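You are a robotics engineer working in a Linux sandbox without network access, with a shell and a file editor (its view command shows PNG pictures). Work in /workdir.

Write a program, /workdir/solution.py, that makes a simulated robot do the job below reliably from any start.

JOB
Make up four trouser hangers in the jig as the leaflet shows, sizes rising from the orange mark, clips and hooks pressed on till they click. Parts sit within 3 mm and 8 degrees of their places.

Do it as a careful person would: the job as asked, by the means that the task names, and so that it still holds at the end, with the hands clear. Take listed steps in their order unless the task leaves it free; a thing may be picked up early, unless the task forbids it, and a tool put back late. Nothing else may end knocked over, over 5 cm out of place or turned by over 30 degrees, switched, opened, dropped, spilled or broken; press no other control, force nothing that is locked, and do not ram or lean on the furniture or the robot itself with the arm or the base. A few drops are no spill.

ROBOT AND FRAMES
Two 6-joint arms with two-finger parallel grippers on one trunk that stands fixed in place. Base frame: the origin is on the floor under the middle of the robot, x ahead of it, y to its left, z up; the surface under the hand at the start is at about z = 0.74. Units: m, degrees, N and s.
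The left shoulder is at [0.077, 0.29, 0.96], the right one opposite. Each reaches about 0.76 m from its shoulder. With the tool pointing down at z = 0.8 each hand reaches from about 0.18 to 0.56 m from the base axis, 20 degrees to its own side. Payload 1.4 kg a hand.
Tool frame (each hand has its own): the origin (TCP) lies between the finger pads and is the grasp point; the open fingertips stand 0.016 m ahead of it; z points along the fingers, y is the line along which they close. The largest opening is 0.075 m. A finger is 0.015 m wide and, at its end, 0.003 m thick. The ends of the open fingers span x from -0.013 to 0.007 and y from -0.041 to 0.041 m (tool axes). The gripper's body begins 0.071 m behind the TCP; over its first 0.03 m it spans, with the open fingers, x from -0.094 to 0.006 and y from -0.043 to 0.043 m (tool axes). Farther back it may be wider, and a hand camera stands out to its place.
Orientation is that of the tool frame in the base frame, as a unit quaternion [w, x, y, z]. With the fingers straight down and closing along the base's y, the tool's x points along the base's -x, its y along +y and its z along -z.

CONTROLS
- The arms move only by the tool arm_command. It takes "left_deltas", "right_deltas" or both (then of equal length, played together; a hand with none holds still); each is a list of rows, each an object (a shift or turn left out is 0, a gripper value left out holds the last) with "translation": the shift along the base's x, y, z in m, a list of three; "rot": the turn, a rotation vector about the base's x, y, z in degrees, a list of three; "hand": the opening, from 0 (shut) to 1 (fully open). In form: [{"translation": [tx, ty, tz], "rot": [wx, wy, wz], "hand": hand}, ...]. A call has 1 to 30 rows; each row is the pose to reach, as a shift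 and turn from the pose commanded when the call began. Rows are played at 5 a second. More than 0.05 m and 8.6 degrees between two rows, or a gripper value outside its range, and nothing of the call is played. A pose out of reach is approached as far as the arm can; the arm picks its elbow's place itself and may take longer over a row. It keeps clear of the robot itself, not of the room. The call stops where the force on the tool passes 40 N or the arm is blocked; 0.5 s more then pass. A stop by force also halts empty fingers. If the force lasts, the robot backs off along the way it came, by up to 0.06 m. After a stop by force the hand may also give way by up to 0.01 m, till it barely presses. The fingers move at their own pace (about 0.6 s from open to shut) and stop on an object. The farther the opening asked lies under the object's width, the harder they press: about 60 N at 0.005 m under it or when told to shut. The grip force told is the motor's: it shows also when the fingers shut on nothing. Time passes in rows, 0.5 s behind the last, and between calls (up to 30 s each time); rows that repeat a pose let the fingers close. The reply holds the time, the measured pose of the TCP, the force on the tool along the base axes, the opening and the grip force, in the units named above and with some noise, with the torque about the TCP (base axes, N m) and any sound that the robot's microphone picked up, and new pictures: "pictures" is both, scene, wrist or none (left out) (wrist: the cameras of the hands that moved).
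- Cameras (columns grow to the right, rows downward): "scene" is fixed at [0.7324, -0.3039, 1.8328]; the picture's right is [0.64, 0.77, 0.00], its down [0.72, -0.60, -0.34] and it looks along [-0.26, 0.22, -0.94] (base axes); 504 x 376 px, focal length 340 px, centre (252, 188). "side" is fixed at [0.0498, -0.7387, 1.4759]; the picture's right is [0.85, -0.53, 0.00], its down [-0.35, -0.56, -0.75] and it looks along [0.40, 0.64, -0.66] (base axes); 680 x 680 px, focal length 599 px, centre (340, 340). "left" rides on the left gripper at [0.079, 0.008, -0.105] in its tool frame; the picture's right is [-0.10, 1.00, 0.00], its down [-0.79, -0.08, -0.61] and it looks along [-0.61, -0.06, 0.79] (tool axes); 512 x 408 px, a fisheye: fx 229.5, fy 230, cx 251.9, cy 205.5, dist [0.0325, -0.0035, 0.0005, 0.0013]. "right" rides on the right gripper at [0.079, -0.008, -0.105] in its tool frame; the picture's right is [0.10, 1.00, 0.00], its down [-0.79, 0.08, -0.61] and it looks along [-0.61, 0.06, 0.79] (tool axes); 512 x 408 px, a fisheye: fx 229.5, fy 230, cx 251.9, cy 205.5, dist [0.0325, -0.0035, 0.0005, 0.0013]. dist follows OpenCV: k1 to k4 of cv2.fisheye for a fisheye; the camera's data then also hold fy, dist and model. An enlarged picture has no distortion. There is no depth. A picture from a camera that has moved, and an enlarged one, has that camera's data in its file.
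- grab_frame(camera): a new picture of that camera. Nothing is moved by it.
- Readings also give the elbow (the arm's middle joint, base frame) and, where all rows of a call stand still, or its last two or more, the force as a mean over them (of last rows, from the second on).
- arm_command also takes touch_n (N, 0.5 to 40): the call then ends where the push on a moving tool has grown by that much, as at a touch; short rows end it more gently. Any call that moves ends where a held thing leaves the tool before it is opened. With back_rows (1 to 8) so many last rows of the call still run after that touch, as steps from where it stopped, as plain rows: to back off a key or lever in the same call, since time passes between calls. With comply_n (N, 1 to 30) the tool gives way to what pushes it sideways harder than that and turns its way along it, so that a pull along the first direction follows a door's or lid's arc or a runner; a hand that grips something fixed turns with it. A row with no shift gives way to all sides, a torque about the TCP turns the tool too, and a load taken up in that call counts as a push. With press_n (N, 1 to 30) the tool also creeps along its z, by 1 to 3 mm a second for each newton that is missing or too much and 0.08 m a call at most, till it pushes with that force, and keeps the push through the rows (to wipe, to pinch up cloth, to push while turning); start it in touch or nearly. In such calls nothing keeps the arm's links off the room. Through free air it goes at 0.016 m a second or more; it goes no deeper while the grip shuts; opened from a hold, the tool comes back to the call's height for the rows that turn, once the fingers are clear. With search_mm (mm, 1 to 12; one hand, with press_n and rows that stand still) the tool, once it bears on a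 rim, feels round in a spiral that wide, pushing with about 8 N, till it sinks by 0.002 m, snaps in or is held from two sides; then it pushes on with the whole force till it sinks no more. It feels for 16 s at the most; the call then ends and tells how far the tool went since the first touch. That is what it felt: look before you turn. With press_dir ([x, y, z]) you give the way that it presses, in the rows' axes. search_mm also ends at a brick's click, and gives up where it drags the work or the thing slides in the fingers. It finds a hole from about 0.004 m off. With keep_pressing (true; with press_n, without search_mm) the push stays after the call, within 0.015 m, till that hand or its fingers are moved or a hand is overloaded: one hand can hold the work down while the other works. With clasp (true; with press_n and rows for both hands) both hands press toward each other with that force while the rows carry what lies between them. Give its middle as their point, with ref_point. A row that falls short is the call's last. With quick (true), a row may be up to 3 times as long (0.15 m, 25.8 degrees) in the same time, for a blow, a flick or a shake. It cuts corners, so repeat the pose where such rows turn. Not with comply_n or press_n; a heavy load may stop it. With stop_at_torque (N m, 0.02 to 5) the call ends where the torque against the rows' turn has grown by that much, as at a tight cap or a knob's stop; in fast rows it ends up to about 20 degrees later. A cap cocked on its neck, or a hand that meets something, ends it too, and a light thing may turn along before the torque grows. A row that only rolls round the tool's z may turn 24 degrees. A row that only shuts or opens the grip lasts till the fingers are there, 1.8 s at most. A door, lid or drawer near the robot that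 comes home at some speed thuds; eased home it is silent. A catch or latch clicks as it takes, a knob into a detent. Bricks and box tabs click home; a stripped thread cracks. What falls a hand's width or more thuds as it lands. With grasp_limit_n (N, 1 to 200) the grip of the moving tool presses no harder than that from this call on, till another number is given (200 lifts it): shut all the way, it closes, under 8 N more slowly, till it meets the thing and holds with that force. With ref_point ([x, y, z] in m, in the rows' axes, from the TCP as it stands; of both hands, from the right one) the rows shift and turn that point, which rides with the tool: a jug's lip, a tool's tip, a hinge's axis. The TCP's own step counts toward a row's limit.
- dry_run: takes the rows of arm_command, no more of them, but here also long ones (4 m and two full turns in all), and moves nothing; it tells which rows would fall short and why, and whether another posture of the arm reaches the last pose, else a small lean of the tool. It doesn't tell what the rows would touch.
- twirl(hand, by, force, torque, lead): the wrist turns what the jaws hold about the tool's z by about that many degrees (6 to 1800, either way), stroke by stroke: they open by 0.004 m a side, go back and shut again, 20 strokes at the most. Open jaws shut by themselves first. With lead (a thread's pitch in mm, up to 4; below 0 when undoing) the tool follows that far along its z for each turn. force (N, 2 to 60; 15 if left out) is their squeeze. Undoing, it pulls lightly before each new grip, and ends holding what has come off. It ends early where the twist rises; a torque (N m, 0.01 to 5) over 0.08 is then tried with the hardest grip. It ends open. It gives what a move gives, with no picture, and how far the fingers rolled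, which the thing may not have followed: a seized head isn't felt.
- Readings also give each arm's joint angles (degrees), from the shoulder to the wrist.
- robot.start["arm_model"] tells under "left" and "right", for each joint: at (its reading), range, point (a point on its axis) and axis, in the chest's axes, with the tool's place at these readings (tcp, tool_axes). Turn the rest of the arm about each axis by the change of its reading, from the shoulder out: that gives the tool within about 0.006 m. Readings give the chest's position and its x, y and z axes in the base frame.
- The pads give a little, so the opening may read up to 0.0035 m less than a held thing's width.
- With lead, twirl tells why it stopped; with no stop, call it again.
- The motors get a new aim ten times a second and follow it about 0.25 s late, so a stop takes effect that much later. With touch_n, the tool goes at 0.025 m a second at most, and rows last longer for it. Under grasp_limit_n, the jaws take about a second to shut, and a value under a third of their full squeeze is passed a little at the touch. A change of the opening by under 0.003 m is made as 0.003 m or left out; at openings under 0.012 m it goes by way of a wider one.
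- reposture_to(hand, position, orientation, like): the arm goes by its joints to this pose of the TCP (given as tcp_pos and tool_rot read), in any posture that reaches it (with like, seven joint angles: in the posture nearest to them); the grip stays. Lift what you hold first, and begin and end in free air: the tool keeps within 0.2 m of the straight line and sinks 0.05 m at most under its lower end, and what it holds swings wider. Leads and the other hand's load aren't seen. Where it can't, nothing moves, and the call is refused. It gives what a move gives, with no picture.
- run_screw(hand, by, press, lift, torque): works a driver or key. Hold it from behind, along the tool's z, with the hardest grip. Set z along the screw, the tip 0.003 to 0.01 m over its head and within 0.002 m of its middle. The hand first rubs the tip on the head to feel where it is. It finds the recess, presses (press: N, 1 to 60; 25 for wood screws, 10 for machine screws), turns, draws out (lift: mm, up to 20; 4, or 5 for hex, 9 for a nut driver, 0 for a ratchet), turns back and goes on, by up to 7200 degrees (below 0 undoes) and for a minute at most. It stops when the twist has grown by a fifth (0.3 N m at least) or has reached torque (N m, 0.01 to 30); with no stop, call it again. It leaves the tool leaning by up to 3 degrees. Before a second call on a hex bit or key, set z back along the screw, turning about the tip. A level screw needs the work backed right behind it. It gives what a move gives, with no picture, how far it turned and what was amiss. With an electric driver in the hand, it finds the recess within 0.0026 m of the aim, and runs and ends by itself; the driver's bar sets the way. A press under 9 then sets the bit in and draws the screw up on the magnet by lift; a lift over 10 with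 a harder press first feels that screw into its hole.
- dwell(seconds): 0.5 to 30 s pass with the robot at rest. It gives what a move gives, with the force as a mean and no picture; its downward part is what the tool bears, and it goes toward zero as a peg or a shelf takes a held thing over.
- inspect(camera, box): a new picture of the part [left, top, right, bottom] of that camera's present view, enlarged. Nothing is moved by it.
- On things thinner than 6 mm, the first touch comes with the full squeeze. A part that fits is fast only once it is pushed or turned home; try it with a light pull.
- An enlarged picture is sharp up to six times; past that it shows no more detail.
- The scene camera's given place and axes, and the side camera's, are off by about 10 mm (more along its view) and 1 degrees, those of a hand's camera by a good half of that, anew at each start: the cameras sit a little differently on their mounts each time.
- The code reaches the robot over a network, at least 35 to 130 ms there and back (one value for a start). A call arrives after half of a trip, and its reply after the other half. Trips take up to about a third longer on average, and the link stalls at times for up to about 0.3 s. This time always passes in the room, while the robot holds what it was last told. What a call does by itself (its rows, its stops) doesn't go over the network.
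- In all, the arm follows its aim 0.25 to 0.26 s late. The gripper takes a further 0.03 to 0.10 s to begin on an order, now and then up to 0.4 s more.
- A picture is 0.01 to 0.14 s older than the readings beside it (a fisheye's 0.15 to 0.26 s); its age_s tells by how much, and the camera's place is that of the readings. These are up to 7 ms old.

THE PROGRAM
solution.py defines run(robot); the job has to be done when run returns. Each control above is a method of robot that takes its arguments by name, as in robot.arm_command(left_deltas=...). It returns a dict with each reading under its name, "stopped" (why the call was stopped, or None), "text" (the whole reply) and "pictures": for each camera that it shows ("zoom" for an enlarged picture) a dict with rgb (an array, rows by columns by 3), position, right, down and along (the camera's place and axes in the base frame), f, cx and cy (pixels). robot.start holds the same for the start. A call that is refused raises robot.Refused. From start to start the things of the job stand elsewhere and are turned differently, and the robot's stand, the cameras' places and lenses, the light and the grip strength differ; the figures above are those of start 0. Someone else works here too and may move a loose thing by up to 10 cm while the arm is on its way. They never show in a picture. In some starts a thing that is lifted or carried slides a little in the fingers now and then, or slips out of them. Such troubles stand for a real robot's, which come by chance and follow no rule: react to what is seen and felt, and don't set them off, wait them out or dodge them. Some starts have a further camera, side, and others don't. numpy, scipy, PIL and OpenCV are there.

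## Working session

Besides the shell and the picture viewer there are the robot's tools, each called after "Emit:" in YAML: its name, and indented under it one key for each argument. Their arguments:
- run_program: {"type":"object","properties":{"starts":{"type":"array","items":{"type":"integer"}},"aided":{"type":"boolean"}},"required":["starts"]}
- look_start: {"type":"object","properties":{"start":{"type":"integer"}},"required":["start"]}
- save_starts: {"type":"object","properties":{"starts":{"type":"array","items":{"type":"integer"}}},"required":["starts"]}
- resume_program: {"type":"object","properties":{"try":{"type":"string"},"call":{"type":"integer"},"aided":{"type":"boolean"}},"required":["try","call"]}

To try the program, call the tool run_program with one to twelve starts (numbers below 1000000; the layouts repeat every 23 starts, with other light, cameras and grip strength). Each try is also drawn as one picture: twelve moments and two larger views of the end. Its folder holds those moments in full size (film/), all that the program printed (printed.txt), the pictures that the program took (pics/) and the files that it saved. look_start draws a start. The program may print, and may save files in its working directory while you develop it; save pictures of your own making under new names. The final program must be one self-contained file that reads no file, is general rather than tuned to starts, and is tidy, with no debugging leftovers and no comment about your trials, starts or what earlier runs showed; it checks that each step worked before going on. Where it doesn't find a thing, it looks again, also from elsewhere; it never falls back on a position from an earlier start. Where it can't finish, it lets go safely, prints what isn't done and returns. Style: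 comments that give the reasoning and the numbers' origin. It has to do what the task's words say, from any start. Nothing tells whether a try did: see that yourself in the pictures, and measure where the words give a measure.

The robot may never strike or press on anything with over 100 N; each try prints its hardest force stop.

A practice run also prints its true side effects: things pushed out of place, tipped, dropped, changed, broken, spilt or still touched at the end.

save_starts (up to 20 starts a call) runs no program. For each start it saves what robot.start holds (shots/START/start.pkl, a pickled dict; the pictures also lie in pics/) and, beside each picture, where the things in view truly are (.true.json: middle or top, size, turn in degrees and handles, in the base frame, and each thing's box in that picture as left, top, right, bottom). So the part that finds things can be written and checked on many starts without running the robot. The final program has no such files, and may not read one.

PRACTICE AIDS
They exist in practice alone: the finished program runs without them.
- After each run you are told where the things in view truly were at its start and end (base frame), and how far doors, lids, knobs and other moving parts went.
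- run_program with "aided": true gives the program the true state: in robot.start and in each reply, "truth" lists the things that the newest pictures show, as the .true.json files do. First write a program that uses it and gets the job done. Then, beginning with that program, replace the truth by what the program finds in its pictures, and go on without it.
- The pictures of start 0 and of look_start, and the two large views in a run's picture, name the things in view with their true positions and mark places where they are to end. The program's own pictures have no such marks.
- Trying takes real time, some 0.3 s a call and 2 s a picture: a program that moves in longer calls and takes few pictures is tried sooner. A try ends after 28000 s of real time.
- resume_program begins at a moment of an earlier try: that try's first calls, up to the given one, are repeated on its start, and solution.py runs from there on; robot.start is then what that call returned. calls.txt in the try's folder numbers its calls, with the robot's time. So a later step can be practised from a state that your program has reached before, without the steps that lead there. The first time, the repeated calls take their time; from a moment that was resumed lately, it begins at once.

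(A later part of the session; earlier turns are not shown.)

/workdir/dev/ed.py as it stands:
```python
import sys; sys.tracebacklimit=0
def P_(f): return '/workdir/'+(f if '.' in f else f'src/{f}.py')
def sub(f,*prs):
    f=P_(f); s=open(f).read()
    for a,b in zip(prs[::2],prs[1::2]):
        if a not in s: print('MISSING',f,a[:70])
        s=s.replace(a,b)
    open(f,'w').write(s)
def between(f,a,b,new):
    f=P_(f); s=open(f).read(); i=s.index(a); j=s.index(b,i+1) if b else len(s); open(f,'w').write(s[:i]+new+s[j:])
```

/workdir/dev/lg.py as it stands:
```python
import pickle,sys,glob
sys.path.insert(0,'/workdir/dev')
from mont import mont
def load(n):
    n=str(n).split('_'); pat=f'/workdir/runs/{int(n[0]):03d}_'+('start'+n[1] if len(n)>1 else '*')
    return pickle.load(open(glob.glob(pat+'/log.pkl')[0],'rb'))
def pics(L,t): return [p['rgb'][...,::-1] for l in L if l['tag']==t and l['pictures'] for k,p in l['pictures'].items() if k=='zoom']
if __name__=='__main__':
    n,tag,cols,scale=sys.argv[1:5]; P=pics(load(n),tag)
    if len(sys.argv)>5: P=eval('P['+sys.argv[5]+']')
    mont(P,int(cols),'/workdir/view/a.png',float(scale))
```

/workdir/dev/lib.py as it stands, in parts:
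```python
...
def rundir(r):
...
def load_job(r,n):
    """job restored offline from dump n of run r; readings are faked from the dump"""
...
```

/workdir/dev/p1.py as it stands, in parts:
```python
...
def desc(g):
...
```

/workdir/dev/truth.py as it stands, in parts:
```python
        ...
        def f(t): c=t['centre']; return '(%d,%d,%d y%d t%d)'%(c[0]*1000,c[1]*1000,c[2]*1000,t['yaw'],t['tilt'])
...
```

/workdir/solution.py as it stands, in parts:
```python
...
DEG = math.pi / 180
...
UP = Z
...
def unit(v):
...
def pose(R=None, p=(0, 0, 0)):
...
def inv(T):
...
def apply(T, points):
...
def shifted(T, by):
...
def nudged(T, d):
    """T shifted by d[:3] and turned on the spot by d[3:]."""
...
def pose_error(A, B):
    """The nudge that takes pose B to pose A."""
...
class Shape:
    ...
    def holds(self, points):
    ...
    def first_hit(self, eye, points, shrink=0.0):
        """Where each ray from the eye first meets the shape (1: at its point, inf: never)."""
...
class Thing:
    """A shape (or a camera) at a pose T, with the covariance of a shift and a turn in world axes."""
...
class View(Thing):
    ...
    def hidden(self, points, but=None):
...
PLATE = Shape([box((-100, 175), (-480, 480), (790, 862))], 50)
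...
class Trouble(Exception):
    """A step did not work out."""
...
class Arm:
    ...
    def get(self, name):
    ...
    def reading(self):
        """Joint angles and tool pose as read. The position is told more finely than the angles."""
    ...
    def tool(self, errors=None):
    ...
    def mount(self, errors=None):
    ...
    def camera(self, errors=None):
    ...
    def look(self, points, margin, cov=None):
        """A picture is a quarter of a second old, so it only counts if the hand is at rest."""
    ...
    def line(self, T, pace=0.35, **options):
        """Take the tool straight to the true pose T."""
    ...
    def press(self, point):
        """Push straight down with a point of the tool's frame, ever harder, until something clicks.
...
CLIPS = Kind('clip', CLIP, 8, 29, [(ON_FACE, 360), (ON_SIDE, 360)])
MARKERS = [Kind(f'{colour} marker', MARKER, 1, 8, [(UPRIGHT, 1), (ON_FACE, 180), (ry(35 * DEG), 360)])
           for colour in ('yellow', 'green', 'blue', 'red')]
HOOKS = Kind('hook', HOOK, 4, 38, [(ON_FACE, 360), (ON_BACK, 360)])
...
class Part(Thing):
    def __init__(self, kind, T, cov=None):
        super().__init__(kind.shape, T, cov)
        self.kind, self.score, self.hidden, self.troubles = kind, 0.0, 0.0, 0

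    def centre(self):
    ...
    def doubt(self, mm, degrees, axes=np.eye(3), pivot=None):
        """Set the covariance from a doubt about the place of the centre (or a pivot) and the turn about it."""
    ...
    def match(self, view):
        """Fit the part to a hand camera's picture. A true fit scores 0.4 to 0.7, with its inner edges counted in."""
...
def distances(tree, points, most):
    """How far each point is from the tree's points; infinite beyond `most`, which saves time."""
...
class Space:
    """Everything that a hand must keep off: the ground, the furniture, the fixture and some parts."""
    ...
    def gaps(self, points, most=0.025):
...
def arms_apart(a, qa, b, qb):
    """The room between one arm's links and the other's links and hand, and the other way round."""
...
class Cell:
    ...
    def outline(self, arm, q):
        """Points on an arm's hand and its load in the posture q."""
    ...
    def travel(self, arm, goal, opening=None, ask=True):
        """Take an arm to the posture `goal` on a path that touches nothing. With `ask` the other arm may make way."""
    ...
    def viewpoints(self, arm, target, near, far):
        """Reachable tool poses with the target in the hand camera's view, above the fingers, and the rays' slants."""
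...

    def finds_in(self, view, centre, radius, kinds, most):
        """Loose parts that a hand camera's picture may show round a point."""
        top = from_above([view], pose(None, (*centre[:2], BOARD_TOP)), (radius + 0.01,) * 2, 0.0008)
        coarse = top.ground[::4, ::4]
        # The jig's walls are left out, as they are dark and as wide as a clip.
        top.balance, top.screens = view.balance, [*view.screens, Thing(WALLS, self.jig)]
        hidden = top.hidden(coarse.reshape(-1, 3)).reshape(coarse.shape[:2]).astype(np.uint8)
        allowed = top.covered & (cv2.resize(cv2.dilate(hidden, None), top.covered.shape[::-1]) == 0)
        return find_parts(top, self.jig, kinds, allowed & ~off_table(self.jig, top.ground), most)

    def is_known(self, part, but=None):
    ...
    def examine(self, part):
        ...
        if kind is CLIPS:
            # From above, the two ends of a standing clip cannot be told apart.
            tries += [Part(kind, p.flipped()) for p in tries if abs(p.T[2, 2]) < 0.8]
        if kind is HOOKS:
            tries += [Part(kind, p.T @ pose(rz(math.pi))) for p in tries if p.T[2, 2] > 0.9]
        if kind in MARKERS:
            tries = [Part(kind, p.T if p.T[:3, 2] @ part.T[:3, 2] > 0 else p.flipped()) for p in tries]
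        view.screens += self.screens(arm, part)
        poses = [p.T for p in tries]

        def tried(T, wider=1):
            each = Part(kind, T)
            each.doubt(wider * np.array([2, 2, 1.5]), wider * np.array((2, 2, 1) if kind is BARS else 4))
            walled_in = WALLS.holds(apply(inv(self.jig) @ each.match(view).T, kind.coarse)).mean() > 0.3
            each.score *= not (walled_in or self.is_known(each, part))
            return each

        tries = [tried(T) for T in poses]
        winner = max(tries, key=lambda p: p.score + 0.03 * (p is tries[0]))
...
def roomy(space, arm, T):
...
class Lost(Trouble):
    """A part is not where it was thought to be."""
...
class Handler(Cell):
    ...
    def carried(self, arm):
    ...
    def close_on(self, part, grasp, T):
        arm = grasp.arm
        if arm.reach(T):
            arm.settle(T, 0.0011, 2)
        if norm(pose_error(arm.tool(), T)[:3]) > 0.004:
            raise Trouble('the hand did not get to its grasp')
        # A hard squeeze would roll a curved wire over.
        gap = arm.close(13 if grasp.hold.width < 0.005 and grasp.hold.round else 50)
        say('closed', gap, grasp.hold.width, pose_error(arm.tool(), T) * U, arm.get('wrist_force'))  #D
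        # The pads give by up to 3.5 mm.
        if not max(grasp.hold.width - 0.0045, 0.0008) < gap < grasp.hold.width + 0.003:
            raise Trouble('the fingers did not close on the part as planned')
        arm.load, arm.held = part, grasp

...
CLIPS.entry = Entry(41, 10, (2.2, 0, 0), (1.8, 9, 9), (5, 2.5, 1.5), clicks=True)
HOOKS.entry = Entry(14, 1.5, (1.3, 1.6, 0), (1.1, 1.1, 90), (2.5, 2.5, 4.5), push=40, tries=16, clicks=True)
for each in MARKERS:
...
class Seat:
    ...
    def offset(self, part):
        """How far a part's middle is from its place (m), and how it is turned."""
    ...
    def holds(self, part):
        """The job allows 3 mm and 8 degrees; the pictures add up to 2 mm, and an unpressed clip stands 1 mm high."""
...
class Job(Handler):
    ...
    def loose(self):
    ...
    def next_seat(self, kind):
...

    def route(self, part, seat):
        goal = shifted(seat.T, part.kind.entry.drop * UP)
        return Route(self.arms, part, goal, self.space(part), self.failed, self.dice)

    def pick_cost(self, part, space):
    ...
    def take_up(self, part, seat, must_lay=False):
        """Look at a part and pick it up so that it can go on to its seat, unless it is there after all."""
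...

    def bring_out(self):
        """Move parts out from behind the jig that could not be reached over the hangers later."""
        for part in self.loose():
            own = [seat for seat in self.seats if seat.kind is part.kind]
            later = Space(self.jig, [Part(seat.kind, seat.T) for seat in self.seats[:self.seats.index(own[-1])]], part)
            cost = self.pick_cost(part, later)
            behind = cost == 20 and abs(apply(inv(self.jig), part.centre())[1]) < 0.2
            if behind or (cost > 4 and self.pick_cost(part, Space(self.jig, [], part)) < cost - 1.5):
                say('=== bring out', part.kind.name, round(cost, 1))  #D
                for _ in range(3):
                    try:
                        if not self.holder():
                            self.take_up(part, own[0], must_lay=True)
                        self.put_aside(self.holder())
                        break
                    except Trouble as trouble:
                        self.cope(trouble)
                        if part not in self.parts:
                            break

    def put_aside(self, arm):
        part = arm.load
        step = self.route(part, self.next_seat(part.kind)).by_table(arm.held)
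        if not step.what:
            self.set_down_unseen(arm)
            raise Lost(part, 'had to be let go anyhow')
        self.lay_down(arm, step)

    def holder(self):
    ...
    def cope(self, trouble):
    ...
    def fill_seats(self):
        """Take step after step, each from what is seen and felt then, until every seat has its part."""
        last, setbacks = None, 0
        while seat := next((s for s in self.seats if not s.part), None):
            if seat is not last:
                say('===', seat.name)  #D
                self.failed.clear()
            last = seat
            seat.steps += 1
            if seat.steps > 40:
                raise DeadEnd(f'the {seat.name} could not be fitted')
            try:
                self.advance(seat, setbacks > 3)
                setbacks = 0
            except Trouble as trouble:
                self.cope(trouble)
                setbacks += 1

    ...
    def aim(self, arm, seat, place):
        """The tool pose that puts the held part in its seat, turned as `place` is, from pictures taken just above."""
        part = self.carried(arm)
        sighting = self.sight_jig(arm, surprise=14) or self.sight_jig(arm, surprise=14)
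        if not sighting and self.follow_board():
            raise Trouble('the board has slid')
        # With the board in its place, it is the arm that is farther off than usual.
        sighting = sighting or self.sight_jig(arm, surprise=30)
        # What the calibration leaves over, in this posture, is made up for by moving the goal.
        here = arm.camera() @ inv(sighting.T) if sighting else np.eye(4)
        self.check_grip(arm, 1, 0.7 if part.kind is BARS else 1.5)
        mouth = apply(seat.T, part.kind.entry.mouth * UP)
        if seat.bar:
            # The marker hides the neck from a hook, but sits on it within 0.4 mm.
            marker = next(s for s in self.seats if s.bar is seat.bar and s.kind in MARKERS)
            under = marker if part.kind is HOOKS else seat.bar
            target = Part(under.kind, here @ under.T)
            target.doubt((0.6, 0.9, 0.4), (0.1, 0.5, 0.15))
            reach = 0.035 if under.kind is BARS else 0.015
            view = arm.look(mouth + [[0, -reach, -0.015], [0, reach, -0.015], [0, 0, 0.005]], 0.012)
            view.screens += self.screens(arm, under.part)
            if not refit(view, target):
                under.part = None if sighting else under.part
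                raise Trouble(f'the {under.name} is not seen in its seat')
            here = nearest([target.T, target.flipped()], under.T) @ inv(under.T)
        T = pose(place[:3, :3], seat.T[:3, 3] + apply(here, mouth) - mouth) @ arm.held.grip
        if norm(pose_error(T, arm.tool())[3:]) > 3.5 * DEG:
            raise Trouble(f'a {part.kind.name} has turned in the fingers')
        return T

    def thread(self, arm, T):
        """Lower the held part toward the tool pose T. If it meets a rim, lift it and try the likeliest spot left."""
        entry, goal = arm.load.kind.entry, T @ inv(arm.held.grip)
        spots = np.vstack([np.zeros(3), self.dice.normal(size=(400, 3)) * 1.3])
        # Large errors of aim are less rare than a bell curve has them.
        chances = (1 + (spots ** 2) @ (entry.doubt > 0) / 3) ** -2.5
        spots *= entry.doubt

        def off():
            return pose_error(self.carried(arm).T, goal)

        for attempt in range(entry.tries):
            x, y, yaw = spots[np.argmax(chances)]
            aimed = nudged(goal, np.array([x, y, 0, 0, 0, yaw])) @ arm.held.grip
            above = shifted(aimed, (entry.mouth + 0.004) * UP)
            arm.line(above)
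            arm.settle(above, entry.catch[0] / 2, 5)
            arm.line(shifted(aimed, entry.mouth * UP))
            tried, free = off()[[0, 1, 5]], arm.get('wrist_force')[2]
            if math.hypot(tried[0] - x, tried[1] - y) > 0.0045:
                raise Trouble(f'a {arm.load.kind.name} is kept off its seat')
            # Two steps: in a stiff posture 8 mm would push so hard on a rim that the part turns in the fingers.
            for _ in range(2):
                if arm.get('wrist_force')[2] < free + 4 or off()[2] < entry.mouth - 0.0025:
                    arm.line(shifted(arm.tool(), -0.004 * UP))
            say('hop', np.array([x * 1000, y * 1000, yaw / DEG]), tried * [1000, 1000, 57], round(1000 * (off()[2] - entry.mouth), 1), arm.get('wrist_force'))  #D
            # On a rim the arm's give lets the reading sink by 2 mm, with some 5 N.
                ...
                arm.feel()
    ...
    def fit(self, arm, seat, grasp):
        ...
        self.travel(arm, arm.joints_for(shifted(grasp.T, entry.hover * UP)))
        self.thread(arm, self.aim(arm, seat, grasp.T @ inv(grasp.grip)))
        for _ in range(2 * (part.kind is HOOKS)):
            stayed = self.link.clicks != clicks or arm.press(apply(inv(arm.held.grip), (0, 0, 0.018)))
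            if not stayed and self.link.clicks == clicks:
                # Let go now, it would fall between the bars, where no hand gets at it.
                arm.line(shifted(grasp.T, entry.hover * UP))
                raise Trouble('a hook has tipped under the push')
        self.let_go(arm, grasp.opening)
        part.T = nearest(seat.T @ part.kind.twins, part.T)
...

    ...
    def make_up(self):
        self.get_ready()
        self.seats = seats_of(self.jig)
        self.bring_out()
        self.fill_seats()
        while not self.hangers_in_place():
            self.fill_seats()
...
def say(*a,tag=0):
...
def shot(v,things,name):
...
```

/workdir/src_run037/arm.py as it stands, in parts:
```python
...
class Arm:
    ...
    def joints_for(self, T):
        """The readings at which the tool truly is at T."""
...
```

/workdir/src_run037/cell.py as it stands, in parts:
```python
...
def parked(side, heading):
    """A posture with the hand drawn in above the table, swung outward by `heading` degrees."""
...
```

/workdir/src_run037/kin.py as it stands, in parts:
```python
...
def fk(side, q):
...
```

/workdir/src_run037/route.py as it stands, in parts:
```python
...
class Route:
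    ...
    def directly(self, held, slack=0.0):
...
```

```bash
cd /workdir && sed -n 1,249p src/fit.py; cat exp/loop.py; cat exp/dbg.py
```

```text
# ---------------------------------------------------------------- shapes
def box(x, y, z):
    return [(a, b, c) for a in x for b in y for c in z]


def lathe(profile, sides=24, at=(0, 0)):
    turn = np.arange(sides) * 2 * math.pi / sides
    return [(at[0] + r * math.cos(a), at[1] + r * math.sin(a), z) for r, z in profile for a in turn]


class Shape:
    """A rigid thing as a union of convex pieces (corner lists in mm), with points along its edges."""

    def __init__(self, pieces, step=1.0, fuzz=0.15):
        self.fuzz = fuzz / 1000
        self.pieces = [np.asarray(p, float) / 1000 for p in pieces]
        planes, rows = [], []
        for corners in self.pieces:
            hull = ConvexHull(corners)
            eq = hull.equations
            planes.append(eq[np.unique(eq.round(5) + 0.0, axis=0, return_index=True)[1]])
            for i, m in np.ndindex(hull.neighbors.shape):
                j = hull.neighbors[i, m]
                if i < j and eq[i, :3] @ eq[j, :3] < 0.9995:
                    a, b = corners[np.delete(hull.simplices[i], m)]
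                    length = norm(b - a)
                    n = max(1, round(length * 1000 / step))
                    rows += [(*(a + (b - a) * (t + 0.5) / n), *((b - a) / length), *eq[i, :3], *eq[j, :3])
                             for t in range(n)]
        most = max(map(len, planes))
        self.planes = np.array([np.vstack([p] + [p[:1]] * (most - len(p))) for p in planes])
        self.corners = np.vstack(self.pieces)
        self.lows = np.array([p.min(0) for p in self.pieces])
        self.highs = np.array([p.max(0) for p in self.pieces])
        # Where another piece covers one of an edge's two faces it is a joint and shows nothing.
        rows = np.array(rows)
        aside = 2e-4 * (rows[:, 6:9] - rows[:, 9:12])
        rows = rows[~(self.holds(rows[:, :3] + aside) | self.holds(rows[:, :3] - aside))]
        self.points, self.along = rows[:, :3], rows[:, 3:6]
        self.faces = rows[:, 6:12].reshape(-1, 2, 3)
        self.sharp = (self.faces[:, 0] * self.faces[:, 1]).sum(1) < 0.72
        self.telltale = np.ones(len(rows), bool)

    def holds(self, points):
        inside = np.zeros(len(points), bool)
        for planes in self.planes:
            inside |= (points @ planes[:, :3].T + planes[:, 3]).max(1) < -1e-6
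        return inside

    def first_hit(self, eye, points, shrink=0.0):
        """Where each ray from the eye first meets the shape (1: at its point, inf: never)."""
        rays = points - eye
        rays = np.where(np.abs(rays) < 1e-9, 1e-9, rays)
        a = (self.lows - eye)[None] / rays[:, None]
        b = (self.highs - eye)[None] / rays[:, None]
        ray, piece = np.nonzero(np.minimum(a, b).max(2) <= np.maximum(a, b).min(2))
        room = (-(self.planes[..., :3] @ eye + self.planes[..., 3]) - shrink)[piece]
        rate = np.einsum('nfk,nk->nf', self.planes[piece, :, :3], rays[ray])
        rate = np.where(np.abs(rate) < 1e-12, 1e-12, rate)
        enter = np.where(rate < 0, room / rate, -np.inf).max(1)
        leave = np.where(rate > 0, room / rate, np.inf).min(1)
        hit = (enter < leave) & (enter > 0)
        first = np.full(len(points), np.inf)
        np.minimum.at(first, ray[hit], enter[hit])
        return first


# ---------------------------------------------------------------- fitting shapes to pictures
class Thing:
    """A shape (or a camera) at a pose T, with the covariance of a shift and a turn in world axes."""

    def __init__(self, shape, T, cov=None):
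        self.shape, self.T = shape, T
        self.cov = np.zeros((6, 6)) if cov is None else cov


def spread(mm, degrees, axes=np.eye(3)):
    """A pose covariance from standard deviations along and about the given axes."""
    A = block_diag(axes * np.asarray(mm) / 1000, axes * np.asarray(degrees) * DEG)
    return A @ A.T


class View(Thing):
    """An enlarged picture: a pinhole camera whose pixel centres lie at half coordinates."""

    def __init__(self, picture, T, cov=None):
        super().__init__(None, T, cov)
        self.f, self.centre = picture['f'], np.array([picture['cx'], picture['cy']]) - 0.5
        self.raw = np.asarray(picture['rgb'], np.float32)
        self.rgb = cv2.GaussianBlur(self.raw, (0, 0), 0.9)
        self.size = np.array(self.rgb.shape[1::-1])
        self.dx = cv2.Sobel(self.rgb, -1, 1, 0, scale=1 / 8)
        self.dy = cv2.Sobel(self.rgb, -1, 0, 1, scale=1 / 8)
        self.grain = float(np.median(np.abs(self.dx.mean(2)))) + 0.05
        self.screens = []

    def project(self, points):
        c = apply(inv(self.T), points)
        return self.centre + self.f * c[..., :2] / np.maximum(c[..., 2:], 1e-4)

    def inside(self, pixels, margin=3):
        return np.all((pixels > margin) & (pixels < self.size - 1 - margin), -1)

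    def sample(self, image, pixels):
        pixels = np.asarray(pixels, np.float32)
        if pixels.ndim == 2:
            return self.sample(image, pixels[None])[0]
        return cv2.remap(image, pixels[..., 0], pixels[..., 1], cv2.INTER_LINEAR, borderMode=cv2.BORDER_REPLICATE)

    def hidden(self, points, but=None):
        out = np.zeros(len(points), bool)
        for screen in self.screens:
            if screen is not but:
                back = inv(screen.T)
                out |= screen.shape.first_hit(apply(back, self.T[:3, 3]), apply(back, points), 3e-4) < 0.995
        return out

    def edges(self, thing, most):
        """Visible edge points of a thing: place, outward normal of the sight plane, is it outline."""
        s, eye = thing.shape, apply(inv(thing.T), self.T[:3, 3])
        facing = np.einsum('esk,ek->es', s.faces, eye - s.points) > 0
        ids = np.nonzero((facing[:, 0] != facing[:, 1]) | (facing.all(1) & s.sharp))[0]
        ids = ids[self.inside(self.project(apply(thing.T, s.points[ids])))]
        ids = thinned(ids, 2 * most)
        sight = s.points[ids] - eye
        far = norm(sight, axis=1)
        out = np.cross(s.along[ids], sight)
        across = norm(out, axis=1) + 1e-12
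        out *= (np.where((out * s.faces[ids].sum(1)).sum(1) < 0, -1, 1) / across)[:, None]
        points = apply(thing.T, s.points[ids])
        seen = (s.first_hit(eye, s.points[ids], 5e-5) > 1 - 3e-4 / far) & (across > 0.3 * far)
        keep = thinned(np.nonzero(seen & ~self.hidden(points, thing))[0], most)
        outline = np.isinf(s.first_hit(eye, s.points[ids[keep]] + 4e-4 * out[keep]))
        return points[keep], out[keep] @ thing.T[:3, :3].T, outline, ids[keep]

    def steps_across(self, pixels, normals, reach, outline, likeness, keep=6):
        """The strongest colour steps along each normal: their offsets in pixels, and weights 0..1."""
        offsets = np.arange(-reach - 3, reach + 4)
        line = pixels[:, None] + offsets[None, :, None] * normals[:, None]
        dx, dy, rgb = (self.sample(image, line) for image in (self.dx, self.dy, self.rgb))
        nx, ny = normals[:, 0, None, None], normals[:, 1, None, None]
        across = np.sqrt(((dx * nx + dy * ny) ** 2).mean(2))
        along = ((dy * nx - dx * ny) ** 2).mean(2)[:, 3:-3]
        a, b, c = across[:, 2:-4], across[:, 3:-3], across[:, 4:-2]
        # A real edge is a narrow peak; a shadow's soft border is as steep three pixels off.
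        narrow = np.maximum(b - 0.7 * np.minimum(across[:, :-6], across[:, 6:]), 0) ** 2
        floor = (4 * self.grain + 0.012 * rgb[:, 3:-3].mean(2)) ** 2
        weight = narrow / (narrow + floor) * (b * b / (b * b + along + 1e-9)) ** 5
        weight *= (b >= a) & (b > c) & self.inside(line[:, 3:-3], 1)
        if likeness:
            like = likeness(rgb[:, 1:-5], rgb[:, 5:-1])
            weight *= np.where(outline[:, None], like, 0.6)
        place = offsets[3:-3] + np.clip(0.5 * (a - c) / np.minimum(a - 2 * b + c, -1e-6), -0.5, 0.5)
        best = np.argsort(-weight, 1)[:, :keep]
        return np.take_along_axis(place, best, 1), np.take_along_axis(weight, best, 1)


def thinned(ids, most):
    return ids if len(ids) <= most else ids[np.linspace(0, len(ids) - 1, most).astype(int)]


class Fit:
    """A Kalman filter over the poses of some things and cameras, fed with edges in pictures."""

    DRAWS = np.random.default_rng(0).normal(size=(1500, 6)) * np.linspace(0, 1, 1500)[:, None] ** 0.2 * 1.4

    def __init__(self, *things):
        self.things = list(things)
        self.cov = block_diag(*(t.cov for t in things))

    def observe(self, view, thing, likeness=None, need=0.35, most=260):
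        """Match the thing's edges in the view. Gives the share found; under `need` nothing changes."""
        before = [t.T for t in self.things]
        thing.prior = thing.T, thing.cov, view.T, view.cov  #D
        state, quality, self.support = np.zeros(len(self.cov)), 0.0, 0.0
        slots = [self.things.index(t) if t in self.things else None for t in (view, thing)]
        for attempt in range(3):
            points, out, outline, ids = view.edges(thing, most)
            if len(points) < 12:
                quality = 0.0
                break
            depth = (points - view.T[:3, 3]) @ view.T[:3, 2]
            normals = out @ view.T[:3, :2]
            flat = norm(normals, axis=1)
            scale = view.f / depth / flat
            J = np.zeros((len(points), len(state)))
            for slot, t, sign in zip(slots, (view, thing), (-1, 1)):
                if slot is not None:
                    rates = np.hstack([out, np.cross(points - t.T[:3, 3], out)])
                    J[:, 6 * slot:6 * slot + 6] = sign * scale[:, None] * rates
            # Only six directions of the state move this thing in this view: work in those, whitened.
            values, vectors = np.linalg.eigh(self.cov)
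            root = vectors * np.sqrt(np.maximum(values, 0))
            basis = root @ np.linalg.svd(J @ root, full_matrices=False)[2][:6].T
            A = J @ basis
            doubt = np.percentile(norm(A, axis=1), 85)
            sigma = math.hypot(0.7, thing.shape.fuzz * np.median(scale))
            reach = int(np.clip(3 * doubt if attempt == 0 else 0, 4 * sigma + 3, 90))
            place, weight = view.steps_across(view.project(points), normals / flat[:, None], reach, outline,
                                              likeness, 3 + reach // 8)
            place = place + (J @ state)[:, None]
            share = min(1.0, 40 / len(points))
            if attempt == 0:
                blur = max(sigma, doubt / 3)
                tries = self.best_draws(A, place, weight, blur, share, reach)
                blurs = np.geomspace(blur, sigma, 9)
            else:
                tries = np.linalg.lstsq(A, J @ state, rcond=1e-9)[0][None]
                blurs = np.geomspace(2 * sigma, sigma, 5)
            z, found, trust = self.settle(tries, A, place, weight, blurs, share)
            moved = np.abs(A @ z - J @ state).max()
            state = basis @ z
            quality = float(found[outline].mean() if likeness and outline.sum() > 11 else found.mean())
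            for k, t in enumerate(self.things):
                t.T = nudged(before[k], state[6 * k:6 * k + 6])
            if moved < 2 and (attempt or reach < 12):
                break
        if quality < need:
            for t, T in zip(self.things, before):
                t.T = T
            return quality
        left = np.linalg.inv(np.eye(6) + A.T @ (A * trust[:, None]))
        self.cov = self.cov - basis @ (np.eye(6) - left) @ basis.T
        self.support = found[thing.shape.telltale[ids]].sum() / (thing.shape.telltale[ids].sum() + 2)
        for k, t in enumerate(self.things):
            t.cov = self.cov[6 * k:6 * k + 6, 6 * k:6 * k + 6]
        return quality

    def best_draws(self, A, place, weight, blur, share, reach):
        """Of many poses drawn from the prior, those whose edges lie best on the picture's."""
        grid = np.arange(-reach - 1, reach + 2)
        table = np.log(0.15 + (weight[..., None] * np.exp(-0.5 * ((grid - place[..., None]) / blur) ** 2)).max(1))
        cells = np.clip(np.rint(self.DRAWS @ A.T).astype(int) + reach + 1, 0, len(grid) - 1)
        score = share * table[np.arange(len(A)), cells].sum(1) - 0.25 * (self.DRAWS ** 2).sum(1)
        return self.DRAWS[np.r_[0, np.argsort(-score)[:19]]]

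    @staticmethod
    def settle(tries, A, place, weight, blurs, share):
        """Soft matching with a shrinking tolerance from each try; gives the best outcome."""
        for blur in [*blurs, blurs[-1], blurs[-1]]:
            near = weight * np.exp(-0.5 * ((place - (tries @ A.T)[..., None]) / (1.3 * blur)) ** 2)
            total = near.sum(2) + 1e-9
            trust = share * total / (total + 0.15) / blur ** 2
            H = np.eye(6) + (A.T * trust[:, None]) @ A
            tries = np.linalg.solve(H, ((trust * (near * place).sum(2) / total) @ A)[..., None])[..., 0]
        found = near.max(2)
        k = np.argmax(share * np.log(0.15 + found).sum(1) - 0.5 * (tries ** 2).sum(1))
        return tries[k], found[k], trust[k]

HOOKS.holds[0].fitting=False
main=lambda r:resumed(r,20)


import re, pickle, time, traceback, sys
NP=[0]; CALLS=[0]; T00=time.time(); KEEP=[]
np.set_printoptions(precision=1,suppress=True,linewidth=170,legacy='1.25')
U=np.array([1000,1000,1000,57.3,57.3,57.3])
def who():
    f=sys._getframe(2); n=[]
    while f and len(n)<2:
        if f.f_code.co_name not in('refit','watch'): n.append(f.f_code.co_name)
        f=f.f_back
    return {'check_grip':'held','pick':'pre','hand_over':'offer','aim':'target','fit':'after'}.get(n[0],n[0])
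def say(*a,tag=0):
    if tag==1: a=(who(),)+a[1:]
    if tag==2: a=a+('<'.join(f.name for f in traceback.extract_tb(a[1].__traceback__)[::-1]),)
    with open('out.txt','a') as f: f.write(f'c{CALLS[0]} p{NP[0]+1} '+' '.join(' '.join(str(x) for x in a).split()).replace('[ ','[').replace(' ]',']').replace('. ',' ').replace('.]',']').replace(', ',' ')+'\n')
def desc(g):
    h=f"{g.arm.side[0].upper()} hold{np.round(g.hold.centre*1000)} w{g.hold.width*1000:.0f}"
    if g.T is None: return h
    T=g.T; return h+' y%d l%d t%d'%(math.atan2(-T[0,1],T[1,1])/DEG,math.atan2(-T[2,0],-T[2,2])/DEG,math.asin(T[2,1])/DEG)
_call=Link.call
def _logged(s,name,**k):
    r=_call(s,name,**k); CALLS[0]+=1
    extra=[t for t in r['text'].split('\n') if t and not t.startswith(('left_','right_','chest','time','left joints','right joints')) and 'times; it' not in t and 'stops so far' not in t and 'since the first touch' not in t and 'it sank and bears' not in t and 'hardest press' not in t]
    if extra and name not in('grab_frame','dry_run'): say('  !',re.sub(r'hand out of reach, approached as far as the arm can: |rows? [-0-9, ]+:?|the arm would |; the commanded pose.*|\(the readings are from.*','',str(extra))[:200])
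    return r
Link.call=_logged
def shot(v,things,name):
    NP[0]+=1; name=name or who()
    names={id(v):k for k,v in dict(JIG=JIG,BAR=BAR,CLIP=CLIP,MARKER=MARKER,HOOK=HOOK,F0=FINGERS[0],F1=FINGERS[1],PALM=PALM).items()}
    pack=lambda t:(names.get(id(t.shape)),getattr(getattr(t,'kind',None),'name',None),t.T.copy(),t.cov.copy(),getattr(t,'prior',None))
    pickle.dump(dict(name=name,call=CALLS[0],jpg=cv2.imencode('.jpg',v.raw.clip(0,255).astype(np.uint8),[1,97,cv2.IMWRITE_JPEG_SAMPLING_FACTOR,cv2.IMWRITE_JPEG_SAMPLING_FACTOR_444])[1],T=v.T,f=v.f,centre=v.centre,things=[pack(t) for t in things],screens=[pack(t) for t in v.screens if t not in things],balance=getattr(v,'balance',None)),open(f'v{NP[0]:03d}.pkl','wb'))
def dump(job,seat):
    ix=lambda p:job.parts.index(p) if p in job.parts else None
    pickle.dump(dict(jig=job.jig,scene=job.scene,floor=job.floor,parts=[(p.kind.name,{k:v for k,v in vars(p).items() if k not in('kind','shape','prior')}) for p in job.parts],
        seat=job.seats.index(seat),seats=[ix(s.part) for s in job.seats],q=[a.reading()[0] for a in job.arms],gaps=[a.get('finger_gap') for a in job.arms],
        lenses={c:{**{k:v for k,v in p.items() if k!='rgb'},'shape':p['rgb'].shape} for c,p in job.link.lenses.items()},
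        arms=[({k:v for k,v in vars(a).items() if k not in('link','load','held')},a.load and (ix(a.load),a.load.kind.holds.index(a.held.hold),a.held.T,a.held.grip,a.held.opening)) for a in job.arms]),open(f'd{CALLS[0]:04d}.pkl','wb'))
def restore(robot,d):
    robot.start['pictures']={c:{**p,'rgb':np.zeros(p['shape'],np.uint8)} for c,p in d['lenses'].items()}
    job=Job(robot); K={k.name:k for k in KINDS}; job.jig,job.scene,job.floor=d['jig'],d['scene'],d['floor']
    for n,v in d['parts']: p=Part(K[n],v['T']); vars(p).update(v); job.parts.append(p)
    job.seats=seats_of(job.jig)
    for s,i in zip(job.seats,d['seats']): s.part=None if i is None else job.parts[i]
    for a,(v,h) in zip(job.arms,d['arms']):
        vars(a).update(v)
        if h: a.load=job.parts[h[0]]; a.held=Grasp(a,a.load.kind.holds[h[1]],*h[2:],0)
    return job
def final_look(job):
    p=job.link.enlarge('scene',job.scene,apply(job.jig,box((-.115,.115),(-.13,.13),(0,.15))),.01)
    shot(View(p,job.scene),[],'end')
if 'run' in globals(): main=run
def resumed(robot,upto=20):
    job=restore(robot,STATE)
    job.seats=job.seats[:upto]; job.fill_seats(); say('in place',job.hangers_in_place())
    job.leave(); final_look(job)
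def run(robot):
    try: main(robot)
    except Exception: say('CRASH',traceback.format_exc()); print('CRASH')
    pickle.dump(KEEP,open('keep.pkl','wb'))
    say('END real %d s cpu %d s'%(time.time()-T00,time.process_time()))
```

```bash
cd /workdir && python3 - <<'E'
exec(open('/workdir/dev/ed.py').read())
# hidden() as a function
sub('fit','''        out = np.zeros(len(points), bool)
        for screen in self.screens:
            if screen is not but:
                back = inv(screen.T)
                out |= screen.shape.first_hit(apply(back, self.T[:3, 3]), apply(back, points), 3e-4) < 0.995
        return out
''','''        return hidden_by([screen for screen in self.screens if screen is not but], self.T[:3, 3], points)
''','''class View(Thing):''','''def hidden_by(screens, eye, points):
    out = np.zeros(len(points), bool)
    for screen in screens:
        back = inv(screen.T)
        out |= screen.shape.first_hit(apply(back, eye), apply(back, points), 3e-4) < 0.995
    return out


class View(Thing):''')
sub('cell','''    def finds_in(self,''','''    def look_across(self, arm, points):
        """Bring the other hand's camera to where it sees some points from the side, across an arm's line of sight."""
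        other, space, q, target = self.other(arm), self.space(), arm.reading()[0], points.mean(0)
        tools, slants = self.viewpoints(other, target, 0.2, 0.36)
        eyes = (tools @ other.mount())[:, :3, 3]
        far = norm(eyes - target, axis=1)
        across = norm(np.cross(eyes - target, unit(arm.camera()[:3, 3] - target)), axis=1) / far
        screens, hand = [*self.screens(other), Thing(PLATE, np.eye(4))], cKDTree(self.outline(arm, q))
        for k in np.argsort(far / across ** 2 + 0.5 * (slants - 60 * DEG) ** 2)[:150]:
            posture = other.posture(tools[k])
            if (across[k] > 0.6 and distances(hand, self.outline(other, posture), 0.08).min() > 0.07
                    and arms_apart(arm, q, other, posture) > 0.05 and roomy(space, other, tools[k])
                    and not hidden_by(screens, eyes[k], points).any()):
                say('witness', round(1000 * far[k]), round(across[k], 2), round(slants[k] / DEG), unit(eyes[k] - target))  #D
                with contextlib.suppress(Trouble):
                    self.travel(other, posture, 0.06)
                    return True
                break
        say('NOTE no witness')  #D
        return False

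    def finds_in(self,''',
'''            each.score *= not (walled_in or self.is_known(each, part))
''','''            floats = space.gaps(apply(each.T, kind.coarse)).min() > 0.008
            each.score *= not (walled_in or floats or self.is_known(each, part))
''','''        poses = [p.T for p in tries]

''','''        poses, space = [p.T for p in tries], self.space(part)

''')
sub('survey','self.kind, self.score, self.hidden, self.troubles = kind, 0.0, 0.0, 0','self.kind, self.score, self.hidden, self.troubles, self.vetted = kind, 0.0, 0.0, 0, False')
sub('job','''        # The pads give by up to 3.5 mm.
''','''        if gap < 0.0008 and part.troubles > 2 and not self.other(arm).load:
            raise Lost(part, 'is not what it seemed')
        # The pads give by up to 3.5 mm.
''')
between('main','    def bring_out(self):','    def put_aside(','''    def may_get_shut_in(self, part):
        """Whether a part in, behind or beside the jig would be out of reach, or hard to take, when its turn comes."""
        own = [seat for seat in self.seats if seat.kind is part.kind]
        if any(seat.bar and seat.bar.part and seat.offset(part)[0] < 0.03 for seat in own):
            return False
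        later = [Part(seat.kind, seat.T) for seat in self.seats[:self.seats.index(own[-1])]]
        cost = self.pick_cost(part, Space(self.jig, later, part))
        if cost == 20 and abs(apply(inv(self.jig), part.centre())[1]) < 0.2:
            return True
        now = [seat.part for seat in self.seats if seat.part]
        return cost > 4 and self.pick_cost(part, Space(self.jig, now, part)) < cost - 1.5

    def bring_out(self):
        """Move such parts to a free spot. One that is lost and found again elsewhere is judged anew."""
        for _ in range(30):
            part = next((p for p in self.loose() if not p.vetted), None)
            if not part or self.holder():
                return
            part.vetted = True
            for _ in range(3 * self.may_get_shut_in(part)):
                say('=== bring out', part.kind.name)  #D
                try:
                    if not self.holder():
                        self.take_up(part, self.next_seat(part.kind), must_lay=True)
                    if self.holder():
                        self.put_aside(self.holder())
                    break
                except Trouble as trouble:
                    self.cope(trouble)
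                    if part not in self.parts:
                        break

''')
sub('main','''        self.bring_out()
        self.fill_seats()
''','''        self.fill_seats()
''','''        while seat := next((s for s in self.seats if not s.part), None):
            if seat is not last:''','''        while seat := next((s for s in self.seats if not s.part), None):
            self.bring_out()
            if seat.part:
                continue
            if seat is not last:''',
'''            marker = next(s for s in self.seats if s.bar is seat.bar and s.kind in MARKERS)
            under = marker if part.kind is HOOKS else seat.bar
''','''            under = self.marker_under(seat) if part.kind is HOOKS else seat.bar
''','''    def route(self, part, seat):''','''    def marker_under(self, seat):
        return next(s for s in self.seats if s.bar is seat.bar and s.kind in MARKERS)

    def route(self, part, seat):''',
'''    def thread(self, arm, T):
''','''    def sight_pin(self, arm, seat):
        """Where a held hook has to go for its pin to meet the hole; None unless both hand cameras see that.

        Each tells the way from the pin to the marker only across its own line of sight, but free of the arms' errors.
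        """
        hook, marker = self.carried(arm), self.marker_under(seat).part
        tip, weights, ways = hook.T[:3, 3], np.zeros((3, 3)), np.zeros(3)
        for each in self.arms:
            view = each.look(apply(seat.T, [(0, 0, 0), (0, 0, 0.042)]), 0.016)
            own, moves = view.screens, [np.zeros(3)]
            for part, degrees in ((marker, 0.4), (hook, 1.5)):
                seen = Part(part.kind, shifted(part.T, moves[-1]))
                seen.doubt(2, degrees, pivot=tip)
                view.screens = own + self.screens(each, part)
                seen.match(view)
                say('pin', each.side[0], part.kind.name, round(100 * seen.score), (apply(seen.T @ inv(part.T), tip) - tip) * 1000, pose_error(seen.T, part.T)[3:] / DEG); shot(view, [seen], 'pin')  #D
                if seen.score < 0.35:
                    return None
                moves.append(apply(seen.T @ inv(part.T), tip) - tip)
            ray = unit(tip - view.T[:3, 3])
            across = np.eye(3) - np.outer(ray, ray)
            weights, ways = weights + across, ways + across @ (moves[1] - moves[2])
        way = np.linalg.solve(weights, ways)
        say('way', way * 1000)  #D
        return seat.T[:3, 3] + way if norm(way) < 0.007 else None

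    def thread(self, arm, seat, T):
''','''        spots *= entry.doubt

''','''        spots *= entry.doubt
        watched = seat.kind is HOOKS and self.look_across(arm, apply(seat.T, [(0, 0, 0.017), (0, 0, 0.022)]))

''','''            tried, free = off()[[0, 1, 5]], arm.get('wrist_force')[2]
            if math.hypot(tried[0] - x, tried[1] - y) > 0.0045:
                raise Trouble(f'a {arm.load.kind.name} is kept off its seat')
''','''            if norm(off()[:2] - [x, y]) > 0.0045:
                raise Trouble(f'a {arm.load.kind.name} is kept off its seat')
            if watched and (place := self.sight_pin(arm, seat)) is not None:
                goal = pose(goal[:3, :3], place)
                if norm(off()[:2] - [x, y]) > 0.001 and attempt % 3 < 2:
                    say('skip', np.array([x, y]) * 1000, off()[:3] * 1000)  #D
                    continue
                aimed = nudged(goal, np.array([x, y, 0, 0, 0, yaw])) @ arm.held.grip
            tried, free = off()[[0, 1, 5]], arm.get('wrist_force')[2]
''','self.thread(arm, self.aim(','self.thread(arm, seat, self.aim(',
'tries=16, clicks','tries=18, clicks',
'''        for _ in range(2 * (part.kind is HOOKS)):
            stayed = self.link.clicks != clicks or arm.press(apply(inv(arm.held.grip), (0, 0, 0.018)))
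            if not stayed and self.link.clicks == clicks:
                # Let go now, it would fall between the bars, where no hand gets at it.
                arm.line(shifted(grasp.T, entry.hover * UP))
                raise Trouble('a hook has tipped under the push')
''','''        if part.kind is HOOKS:
            for _ in range(2):
                if self.link.clicks != clicks or not arm.press(apply(inv(arm.held.grip), (0, 0, 0.018))):
                    break
            if self.link.clicks == clicks:
                # Let go now, it might fall between the bars, where no hand gets at it.
                arm.line(shifted(arm.tool(), entry.hover * UP))
                raise Trouble(f'the {seat.name} has not clicked')
''')
E
cat > exp/short.py <<'E'

_seats=seats_of
def seats_of(jig):
    s=_seats(jig); keep=[x for x in s if x.kind is not CLIPS and (x.bar or x).name in('bar 4','bar 2')]
    return keep
Job.bring_out=lambda s:None
def _hp(self):
    return True
Job.hangers_in_place=_hp
HOOKS.holds[-1].cost=0; HOOKS.holds[0].cost=3
E
./build.sh exp/short.py; cat build.sh; python3 -c "import ast;ast.parse(open('solution.py').read())"; grep -n "def load_job" -A25 dev/lib.py
```

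```text
#!/bin/bash
cd /workdir; F=$(ls src/{kin,fit,parts,arm,survey,plan,route,cell,job,main}.py 2>/dev/null >/dev/null; for n in kin fit parts arm survey plan route cell job main; do [ -f src/$n.py ] && echo src/$n.py; done)
if [ "$1" = final ]; then cat $F | grep -v '#D$' > solution.py; else cat $F exp/dbg.py $1 > solution.py; fi
python3 -c "import ast;ast.parse(open('solution.py').read())"
32:def load_job(r,n):
33-    """job restored offline from dump n of run r; readings are faked from the dump"""
34-    import types
35-    d=pickle.load(open(f'{rundir(r)}/d{n:04d}.pkl','rb')); st={}
36-    for s,q,g in zip(('left','right'),d['q'],d['gaps']):
37-        sg=-1 if s=='left' else 1; a=q/DEG
38-        st[s+'_joint angles']=[sg*a[0],a[1],0,a[2],a[3],sg*a[4]+90,sg*a[5]]; st[s+'_tcp_pos']=fk(s,q)[:3,3]; st[s+'_finger_gap']=g
39-    src=open('/workdir/exp/dbg.py').read(); exec(src[src.index('def restore'):src.index('def final_look')],globals())
40-    job=restore(types.SimpleNamespace(start=st),d); return job,job.seats[d['seat']]
41-_s=open('/workdir/exp/dbg.py').read(); exec(_s[_s.index('def desc'):_s.index('_call=')])
42-import json
43-def hand_views(r,job,lo,hi):
44-    """calibrated views of the program's own zoom pictures, by picture file number"""
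45-    for f in sorted(glob.glob(rundir(r)+'/pics/*_zoom.json'),key=lambda f:int(os.path.basename(f).split('_')[0])):
46-        n=int(os.path.basename(f).split('_')[0])
47-        if lo<=n<=hi:
48-            p=json.load(open(f)); p['rgb']=cv2.imread(f[:-4]+'png')[...,::-1].copy(); C=camera_pose(p)
49-            o=[]
50-            for a in job.arms:
51-                T=C@inv(a.nominal_mount); q=ik(a.side,T)
52-                if leeway(q)>-3 and p.get('camera',a.side)==a.side: o.append((a,q))
53-            for a,q in o:
54-                v=View(p,a.true_pose(q)@a.mount(),spread(1,.25)); v.screens=a.hand_things(a.true_pose(q)); v.balance=a.balance; v.n=n; v.arm=a; yield v
```

```bash
cd /workdir && cat runs/03[457]_*/out.txt | grep " examine " | awk '{h=$NF; if (h>4 && h<30) print}' | cut -c1-140 | head -30; cd dev; cat > w1.py <<'E'
from lib import *
import time
for r,n in (('37_193',1271),('37_198',None),('37_184',None),('37_196',None)):
    ns=[int(f[-8:-4]) for f in sorted(glob.glob(rundir(r)+'/d*.pkl'))]
    for n in ns:
        job,seat=load_job(r,n); arm=job.holder()
        if not(arm and seat.kind is HOOKS and arm.load.kind is HOOKS): continue
        st=job.route(arm.load,seat).directly(arm.held,0.0015)
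        if not st.what: continue
        def put(a,q):
            sg=-1 if a.side=='left' else 1; d=q/DEG
            job.link.read[a.side+'_joint angles']=[sg*d[0],d[1],0,d[2],d[3],sg*d[4]+90,sg*d[5]]; job.link.read[a.side+'_tcp_pos']=fk(a.side,q)[:3,3]
        put(arm,arm.joints_for(shifted(st.grasp.T,seat.kind.entry.hover*UP))); job.carried(arm)
        o=job.other(arm); put(o,parked(o.side,20))
        for a in job.arms: a.follow=lambda w,a=a,**k: put(a,w[-1])
        globals()['say']=lambda *a,**k:print('   ',*a)
        import lib; lib.say=say
        t=time.time(); ok=job.look_across(arm,apply(seat.T,[(0,0,.017),(0,0,.022)]))
        print(r,n,seat.name,desc(st.grasp),ok,round(time.time()-t,1))
E
python3 w1.py 2>&1 | tail -40
```

```text
c205 p53 examine clip [65 34] [0.2 1.1 -0.8] at [90.4 74.6 48.9] [0 -0.1 1] 14.6
c210 p54 examine clip [59 37] [0.9 -2.2 1.3] at [91.3 72.4 50.2] [-0 -0.1 1] 15.9
c224 p56 examine clip [20 7] [1.5 0.2 2.8] at [91.1 74.3 52.5] [-0.2 0.3 -0.9] 18.3
c229 p58 examine clip [29 34] [-3.3 -7.1 10.4] at [87.7 67.2 62.9] [-0.5 0.2 -0.9] 29.2
c290 p66 examine clip [46 52 37 45] [9.6 1.8 0.2] at [-73.5 -320.8 11.6] [-0 1 0] 4.4
c292 p67 examine clip [28 42 50 49] [-4.9 -0.4 5.4] at [-78.4 -321.1 17] [0 -1 0] 5.1
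c510 p107 examine clip [35 53] [1 -0.8 -2.1] at [-29.3 -72.9 44] [0.1 -0.1 -1] 11.4
c514 p108 examine clip [24 37] [0.7 -4.8 -2.4] at [-28.6 -77.7 41.6] [0.1 0.1 -1] 9.1
c204 p50 examine bar [7 32] [8.8 -3.7 7.2] at [-37.8 24.1 25.8] [-1 0.1 0.2] 10.4
c208 p52 examine bar [34] [-1.2 1.9 4.4] at [-39 26 30.2] [-1 0.1 0.1] 11.9
c227 p58 examine bar [59 60] [-2.1 -1.3 -4] at [-44.8 35.6 19.3] [-0 0 1] 4.6
c523 p100 examine clip [28 48] [0.5 -1.6 -4.9] at [30 -76.9 43.4] [-0 -0 -1] 12.3
c719 p126 examine clip [34 34 30 30] [4.4 4.4 13.9] at [-100.8 102.4 27] [-0.9 -0.2 -0.3] 5.2
c743 p132 examine clip [19 30 2 18 35 2] [3.8 0.4 14.3] at [-103.8 -94.4 27.9] [-1 -0.2 -0.2] 6.9
c849 p155 examine clip [37 25 35 24] [-0.8 13.9 12.9] at [-105.5 -84.9 28] [-1 -0.1 -0.2] 8.1
c861 p157 examine clip [44 22 35 20] [-2.1 -2.1 -1] at [-107.6 -87 27] [-1 -0 -0.2] 9.0
c876 p161 examine clip [32 35 25 27] [0.9 -6.4 6.6] at [-104.1 -104.1 29.9] [-0.9 0.1 -0.3] 6.7
c916 p175 examine clip [19 36 5 19 36 4] [-1.9 -0.1 11.2] at [-107.2 -91.6 35.8] [-0.8 -0.2 -0.6] 6.1
c923 p177 examine clip [36 27 45 27] [1 -2.1 -0] at [-106.3 -93.7 35.7] [-0.8 0.1 0.6] 7.2
c951 p183 examine clip [40 23 33 44] [6.2 -3.8 7.4] at [-100.6 -102.2 20.8] [-1 0.2 -0.2] 4.8
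c957 p185 examine clip [7 37 7 37] [3.7 22 5] at [-0.7 -97.4 18.5] [-1 0 -0.2] 4.4
c959 p186 examine clip [19 7 20 4] [3.2 -3.4 5.1] at [2.5 -100.8 23.6] [-1 0.1 -0] 7.9
c984 p192 examine clip [26 26 17 25 26 14] [4.3 5 11.6] at [-105.8 -90.2 24.5] [-0.9 -0.2 -0.4] 4.3
c1060 p213 examine clip [5 17 5 5] [3.8 3 9] at [-58.5 -98.9 21.7] [-1 -0 0.1] 7.9
c1065 p215 examine clip [1 4] [-5.6 -1.2 6] at [59.7 -102.8 19.3] [-1 -0.1 -0.2] 4.7
c1101 p225 examine clip [11 11] [-0.8 -8.6 5.6] at [-2.7 112.2 29] [-1 -0.1 -0.1] 12.0
c610 p128 examine green marker [63 63] [-2.8 -3.9 -0.1] at [58 -444.5 2.9] [-0.6 0.1 0.8] 4.4
c58 p14 examine bar [61 61] [-5.4 0.5 14.1] at [-223.2 231.8 14.4] [-1 -0.1 -0.1] 10.0
c132 p35 examine bar [58 59] [-0.1 -1.3 9.1] at [-229.3 251.7 9.2] [-1 -0 -0] 9.2
c177 p43 examine bar [6 63] [-12.8 0.5 14.4] at [175.7 235.3 12.6] [-1 0 0.2] 11.4
    NOTE no witness
37_193 829 hook 4 R hold[ 0.  0. 27.] w15 y151 l-30 t0 False 0.1
    witness 262 0.93 72 [-0.18 -0.93  0.31]
37_193 883 hook 3 L hold[ 0.  0. 27.] w15 y73 l-28 t1 True 0.1
    witness 262 0.92 72 [-0.18 -0.93  0.31]
37_193 889 hook 3 L hold[ 0.  0. 27.] w15 y70 l-28 t4 True 0.1
    witness 262 0.92 72 [-0.18 -0.93  0.31]
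37_193 1035 hook 3 L hold[ 0.  0. 27.] w15 y71 l-27 t4 True 0.1
    witness 262 0.93 72 [-0.18 -0.93  0.31]
37_193 1183 hook 3 L hold[ 0.  0. 27.] w15 y72 l-28 t4 True 0.1
    witness 300 0.98 68 [-0.02  0.93  0.37]
37_193 1271 hook 2 R hold[ 0.  0. 73.] w44 y0 l29 t0 True 0.1
    witness 267 0.93 71 [-0.28  0.9   0.33]
37_193 1513 hook 2 R hold[ 0.  0. 73.] w44 y0 l0 t0 True 0.1
    witness 267 0.93 71 [-0.28  0.9   0.33]
37_198 659 hook 4 R hold[ 0.  0. 73.] w44 y0 l39 t0 True 0.1
    witness 244 0.9 68 [-0.86 -0.35  0.38]
37_198 828 hook 3 L hold[ 0.  0. 27.] w15 y74 l-29 t1 True 0.1
    witness 281 0.92 69 [-0.92 -0.16  0.36]
37_198 868 hook 3 L hold[ 0.  0. 27.] w15 y88 l-22 t1 True 0.1
    NOTE no witness
37_198 931 hook 2 R hold[ 0.  0. 27.] w15 y149 l-30 t0 False 0.1
    witness 281 0.89 65 [0.04 0.9  0.43]
37_198 972 hook 1 R hold[ 0.  0. 27.] w15 y165 l-25 t0 True 0.1
    witness 330 0.92 69 [-0.26  0.9   0.36]
37_184 704 hook 4 R hold[ 0.  0. 73.] w44 y0 l45 t0 True 0.1
    witness 263 0.91 70 [-0.55  0.76  0.34]
37_184 793 hook 3 R hold[ 0.  0. 27.] w15 y-91 l-29 t0 True 0.1
    NOTE no witness
37_184 830 hook 2 R hold[ 0.  0. 27.] w15 y150 l-30 t0 False 0.1
    witness 262 0.9 72 [-0.18 -0.93  0.31]
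37_184 895 hook 1 L hold[ 0.  0. 27.] w15 y75 l-25 t0 True 0.1
    witness 262 0.92 72 [-0.18 -0.93  0.31]
37_196 773 hook 4 L hold[ 0.  0. 27.] w15 y89 l-27 t0 True 0.1
    witness 262 0.89 72 [-0.18 -0.93  0.31]
37_196 839 hook 3 L hold[ 0.  0. 27.] w15 y90 l-23 t0 True 0.1
    witness 251 0.9 70 [-0.27  0.9   0.35]
37_196 898 hook 2 R hold[ 0.  0. 27.] w15 y-76 l-26 t1 True 0.1
    witness 300 0.96 68 [-0.02  0.93  0.37]
37_196 946 hook 1 R hold[ 0.  0. 73.] w44 y0 l25 t0 True 0.1
```

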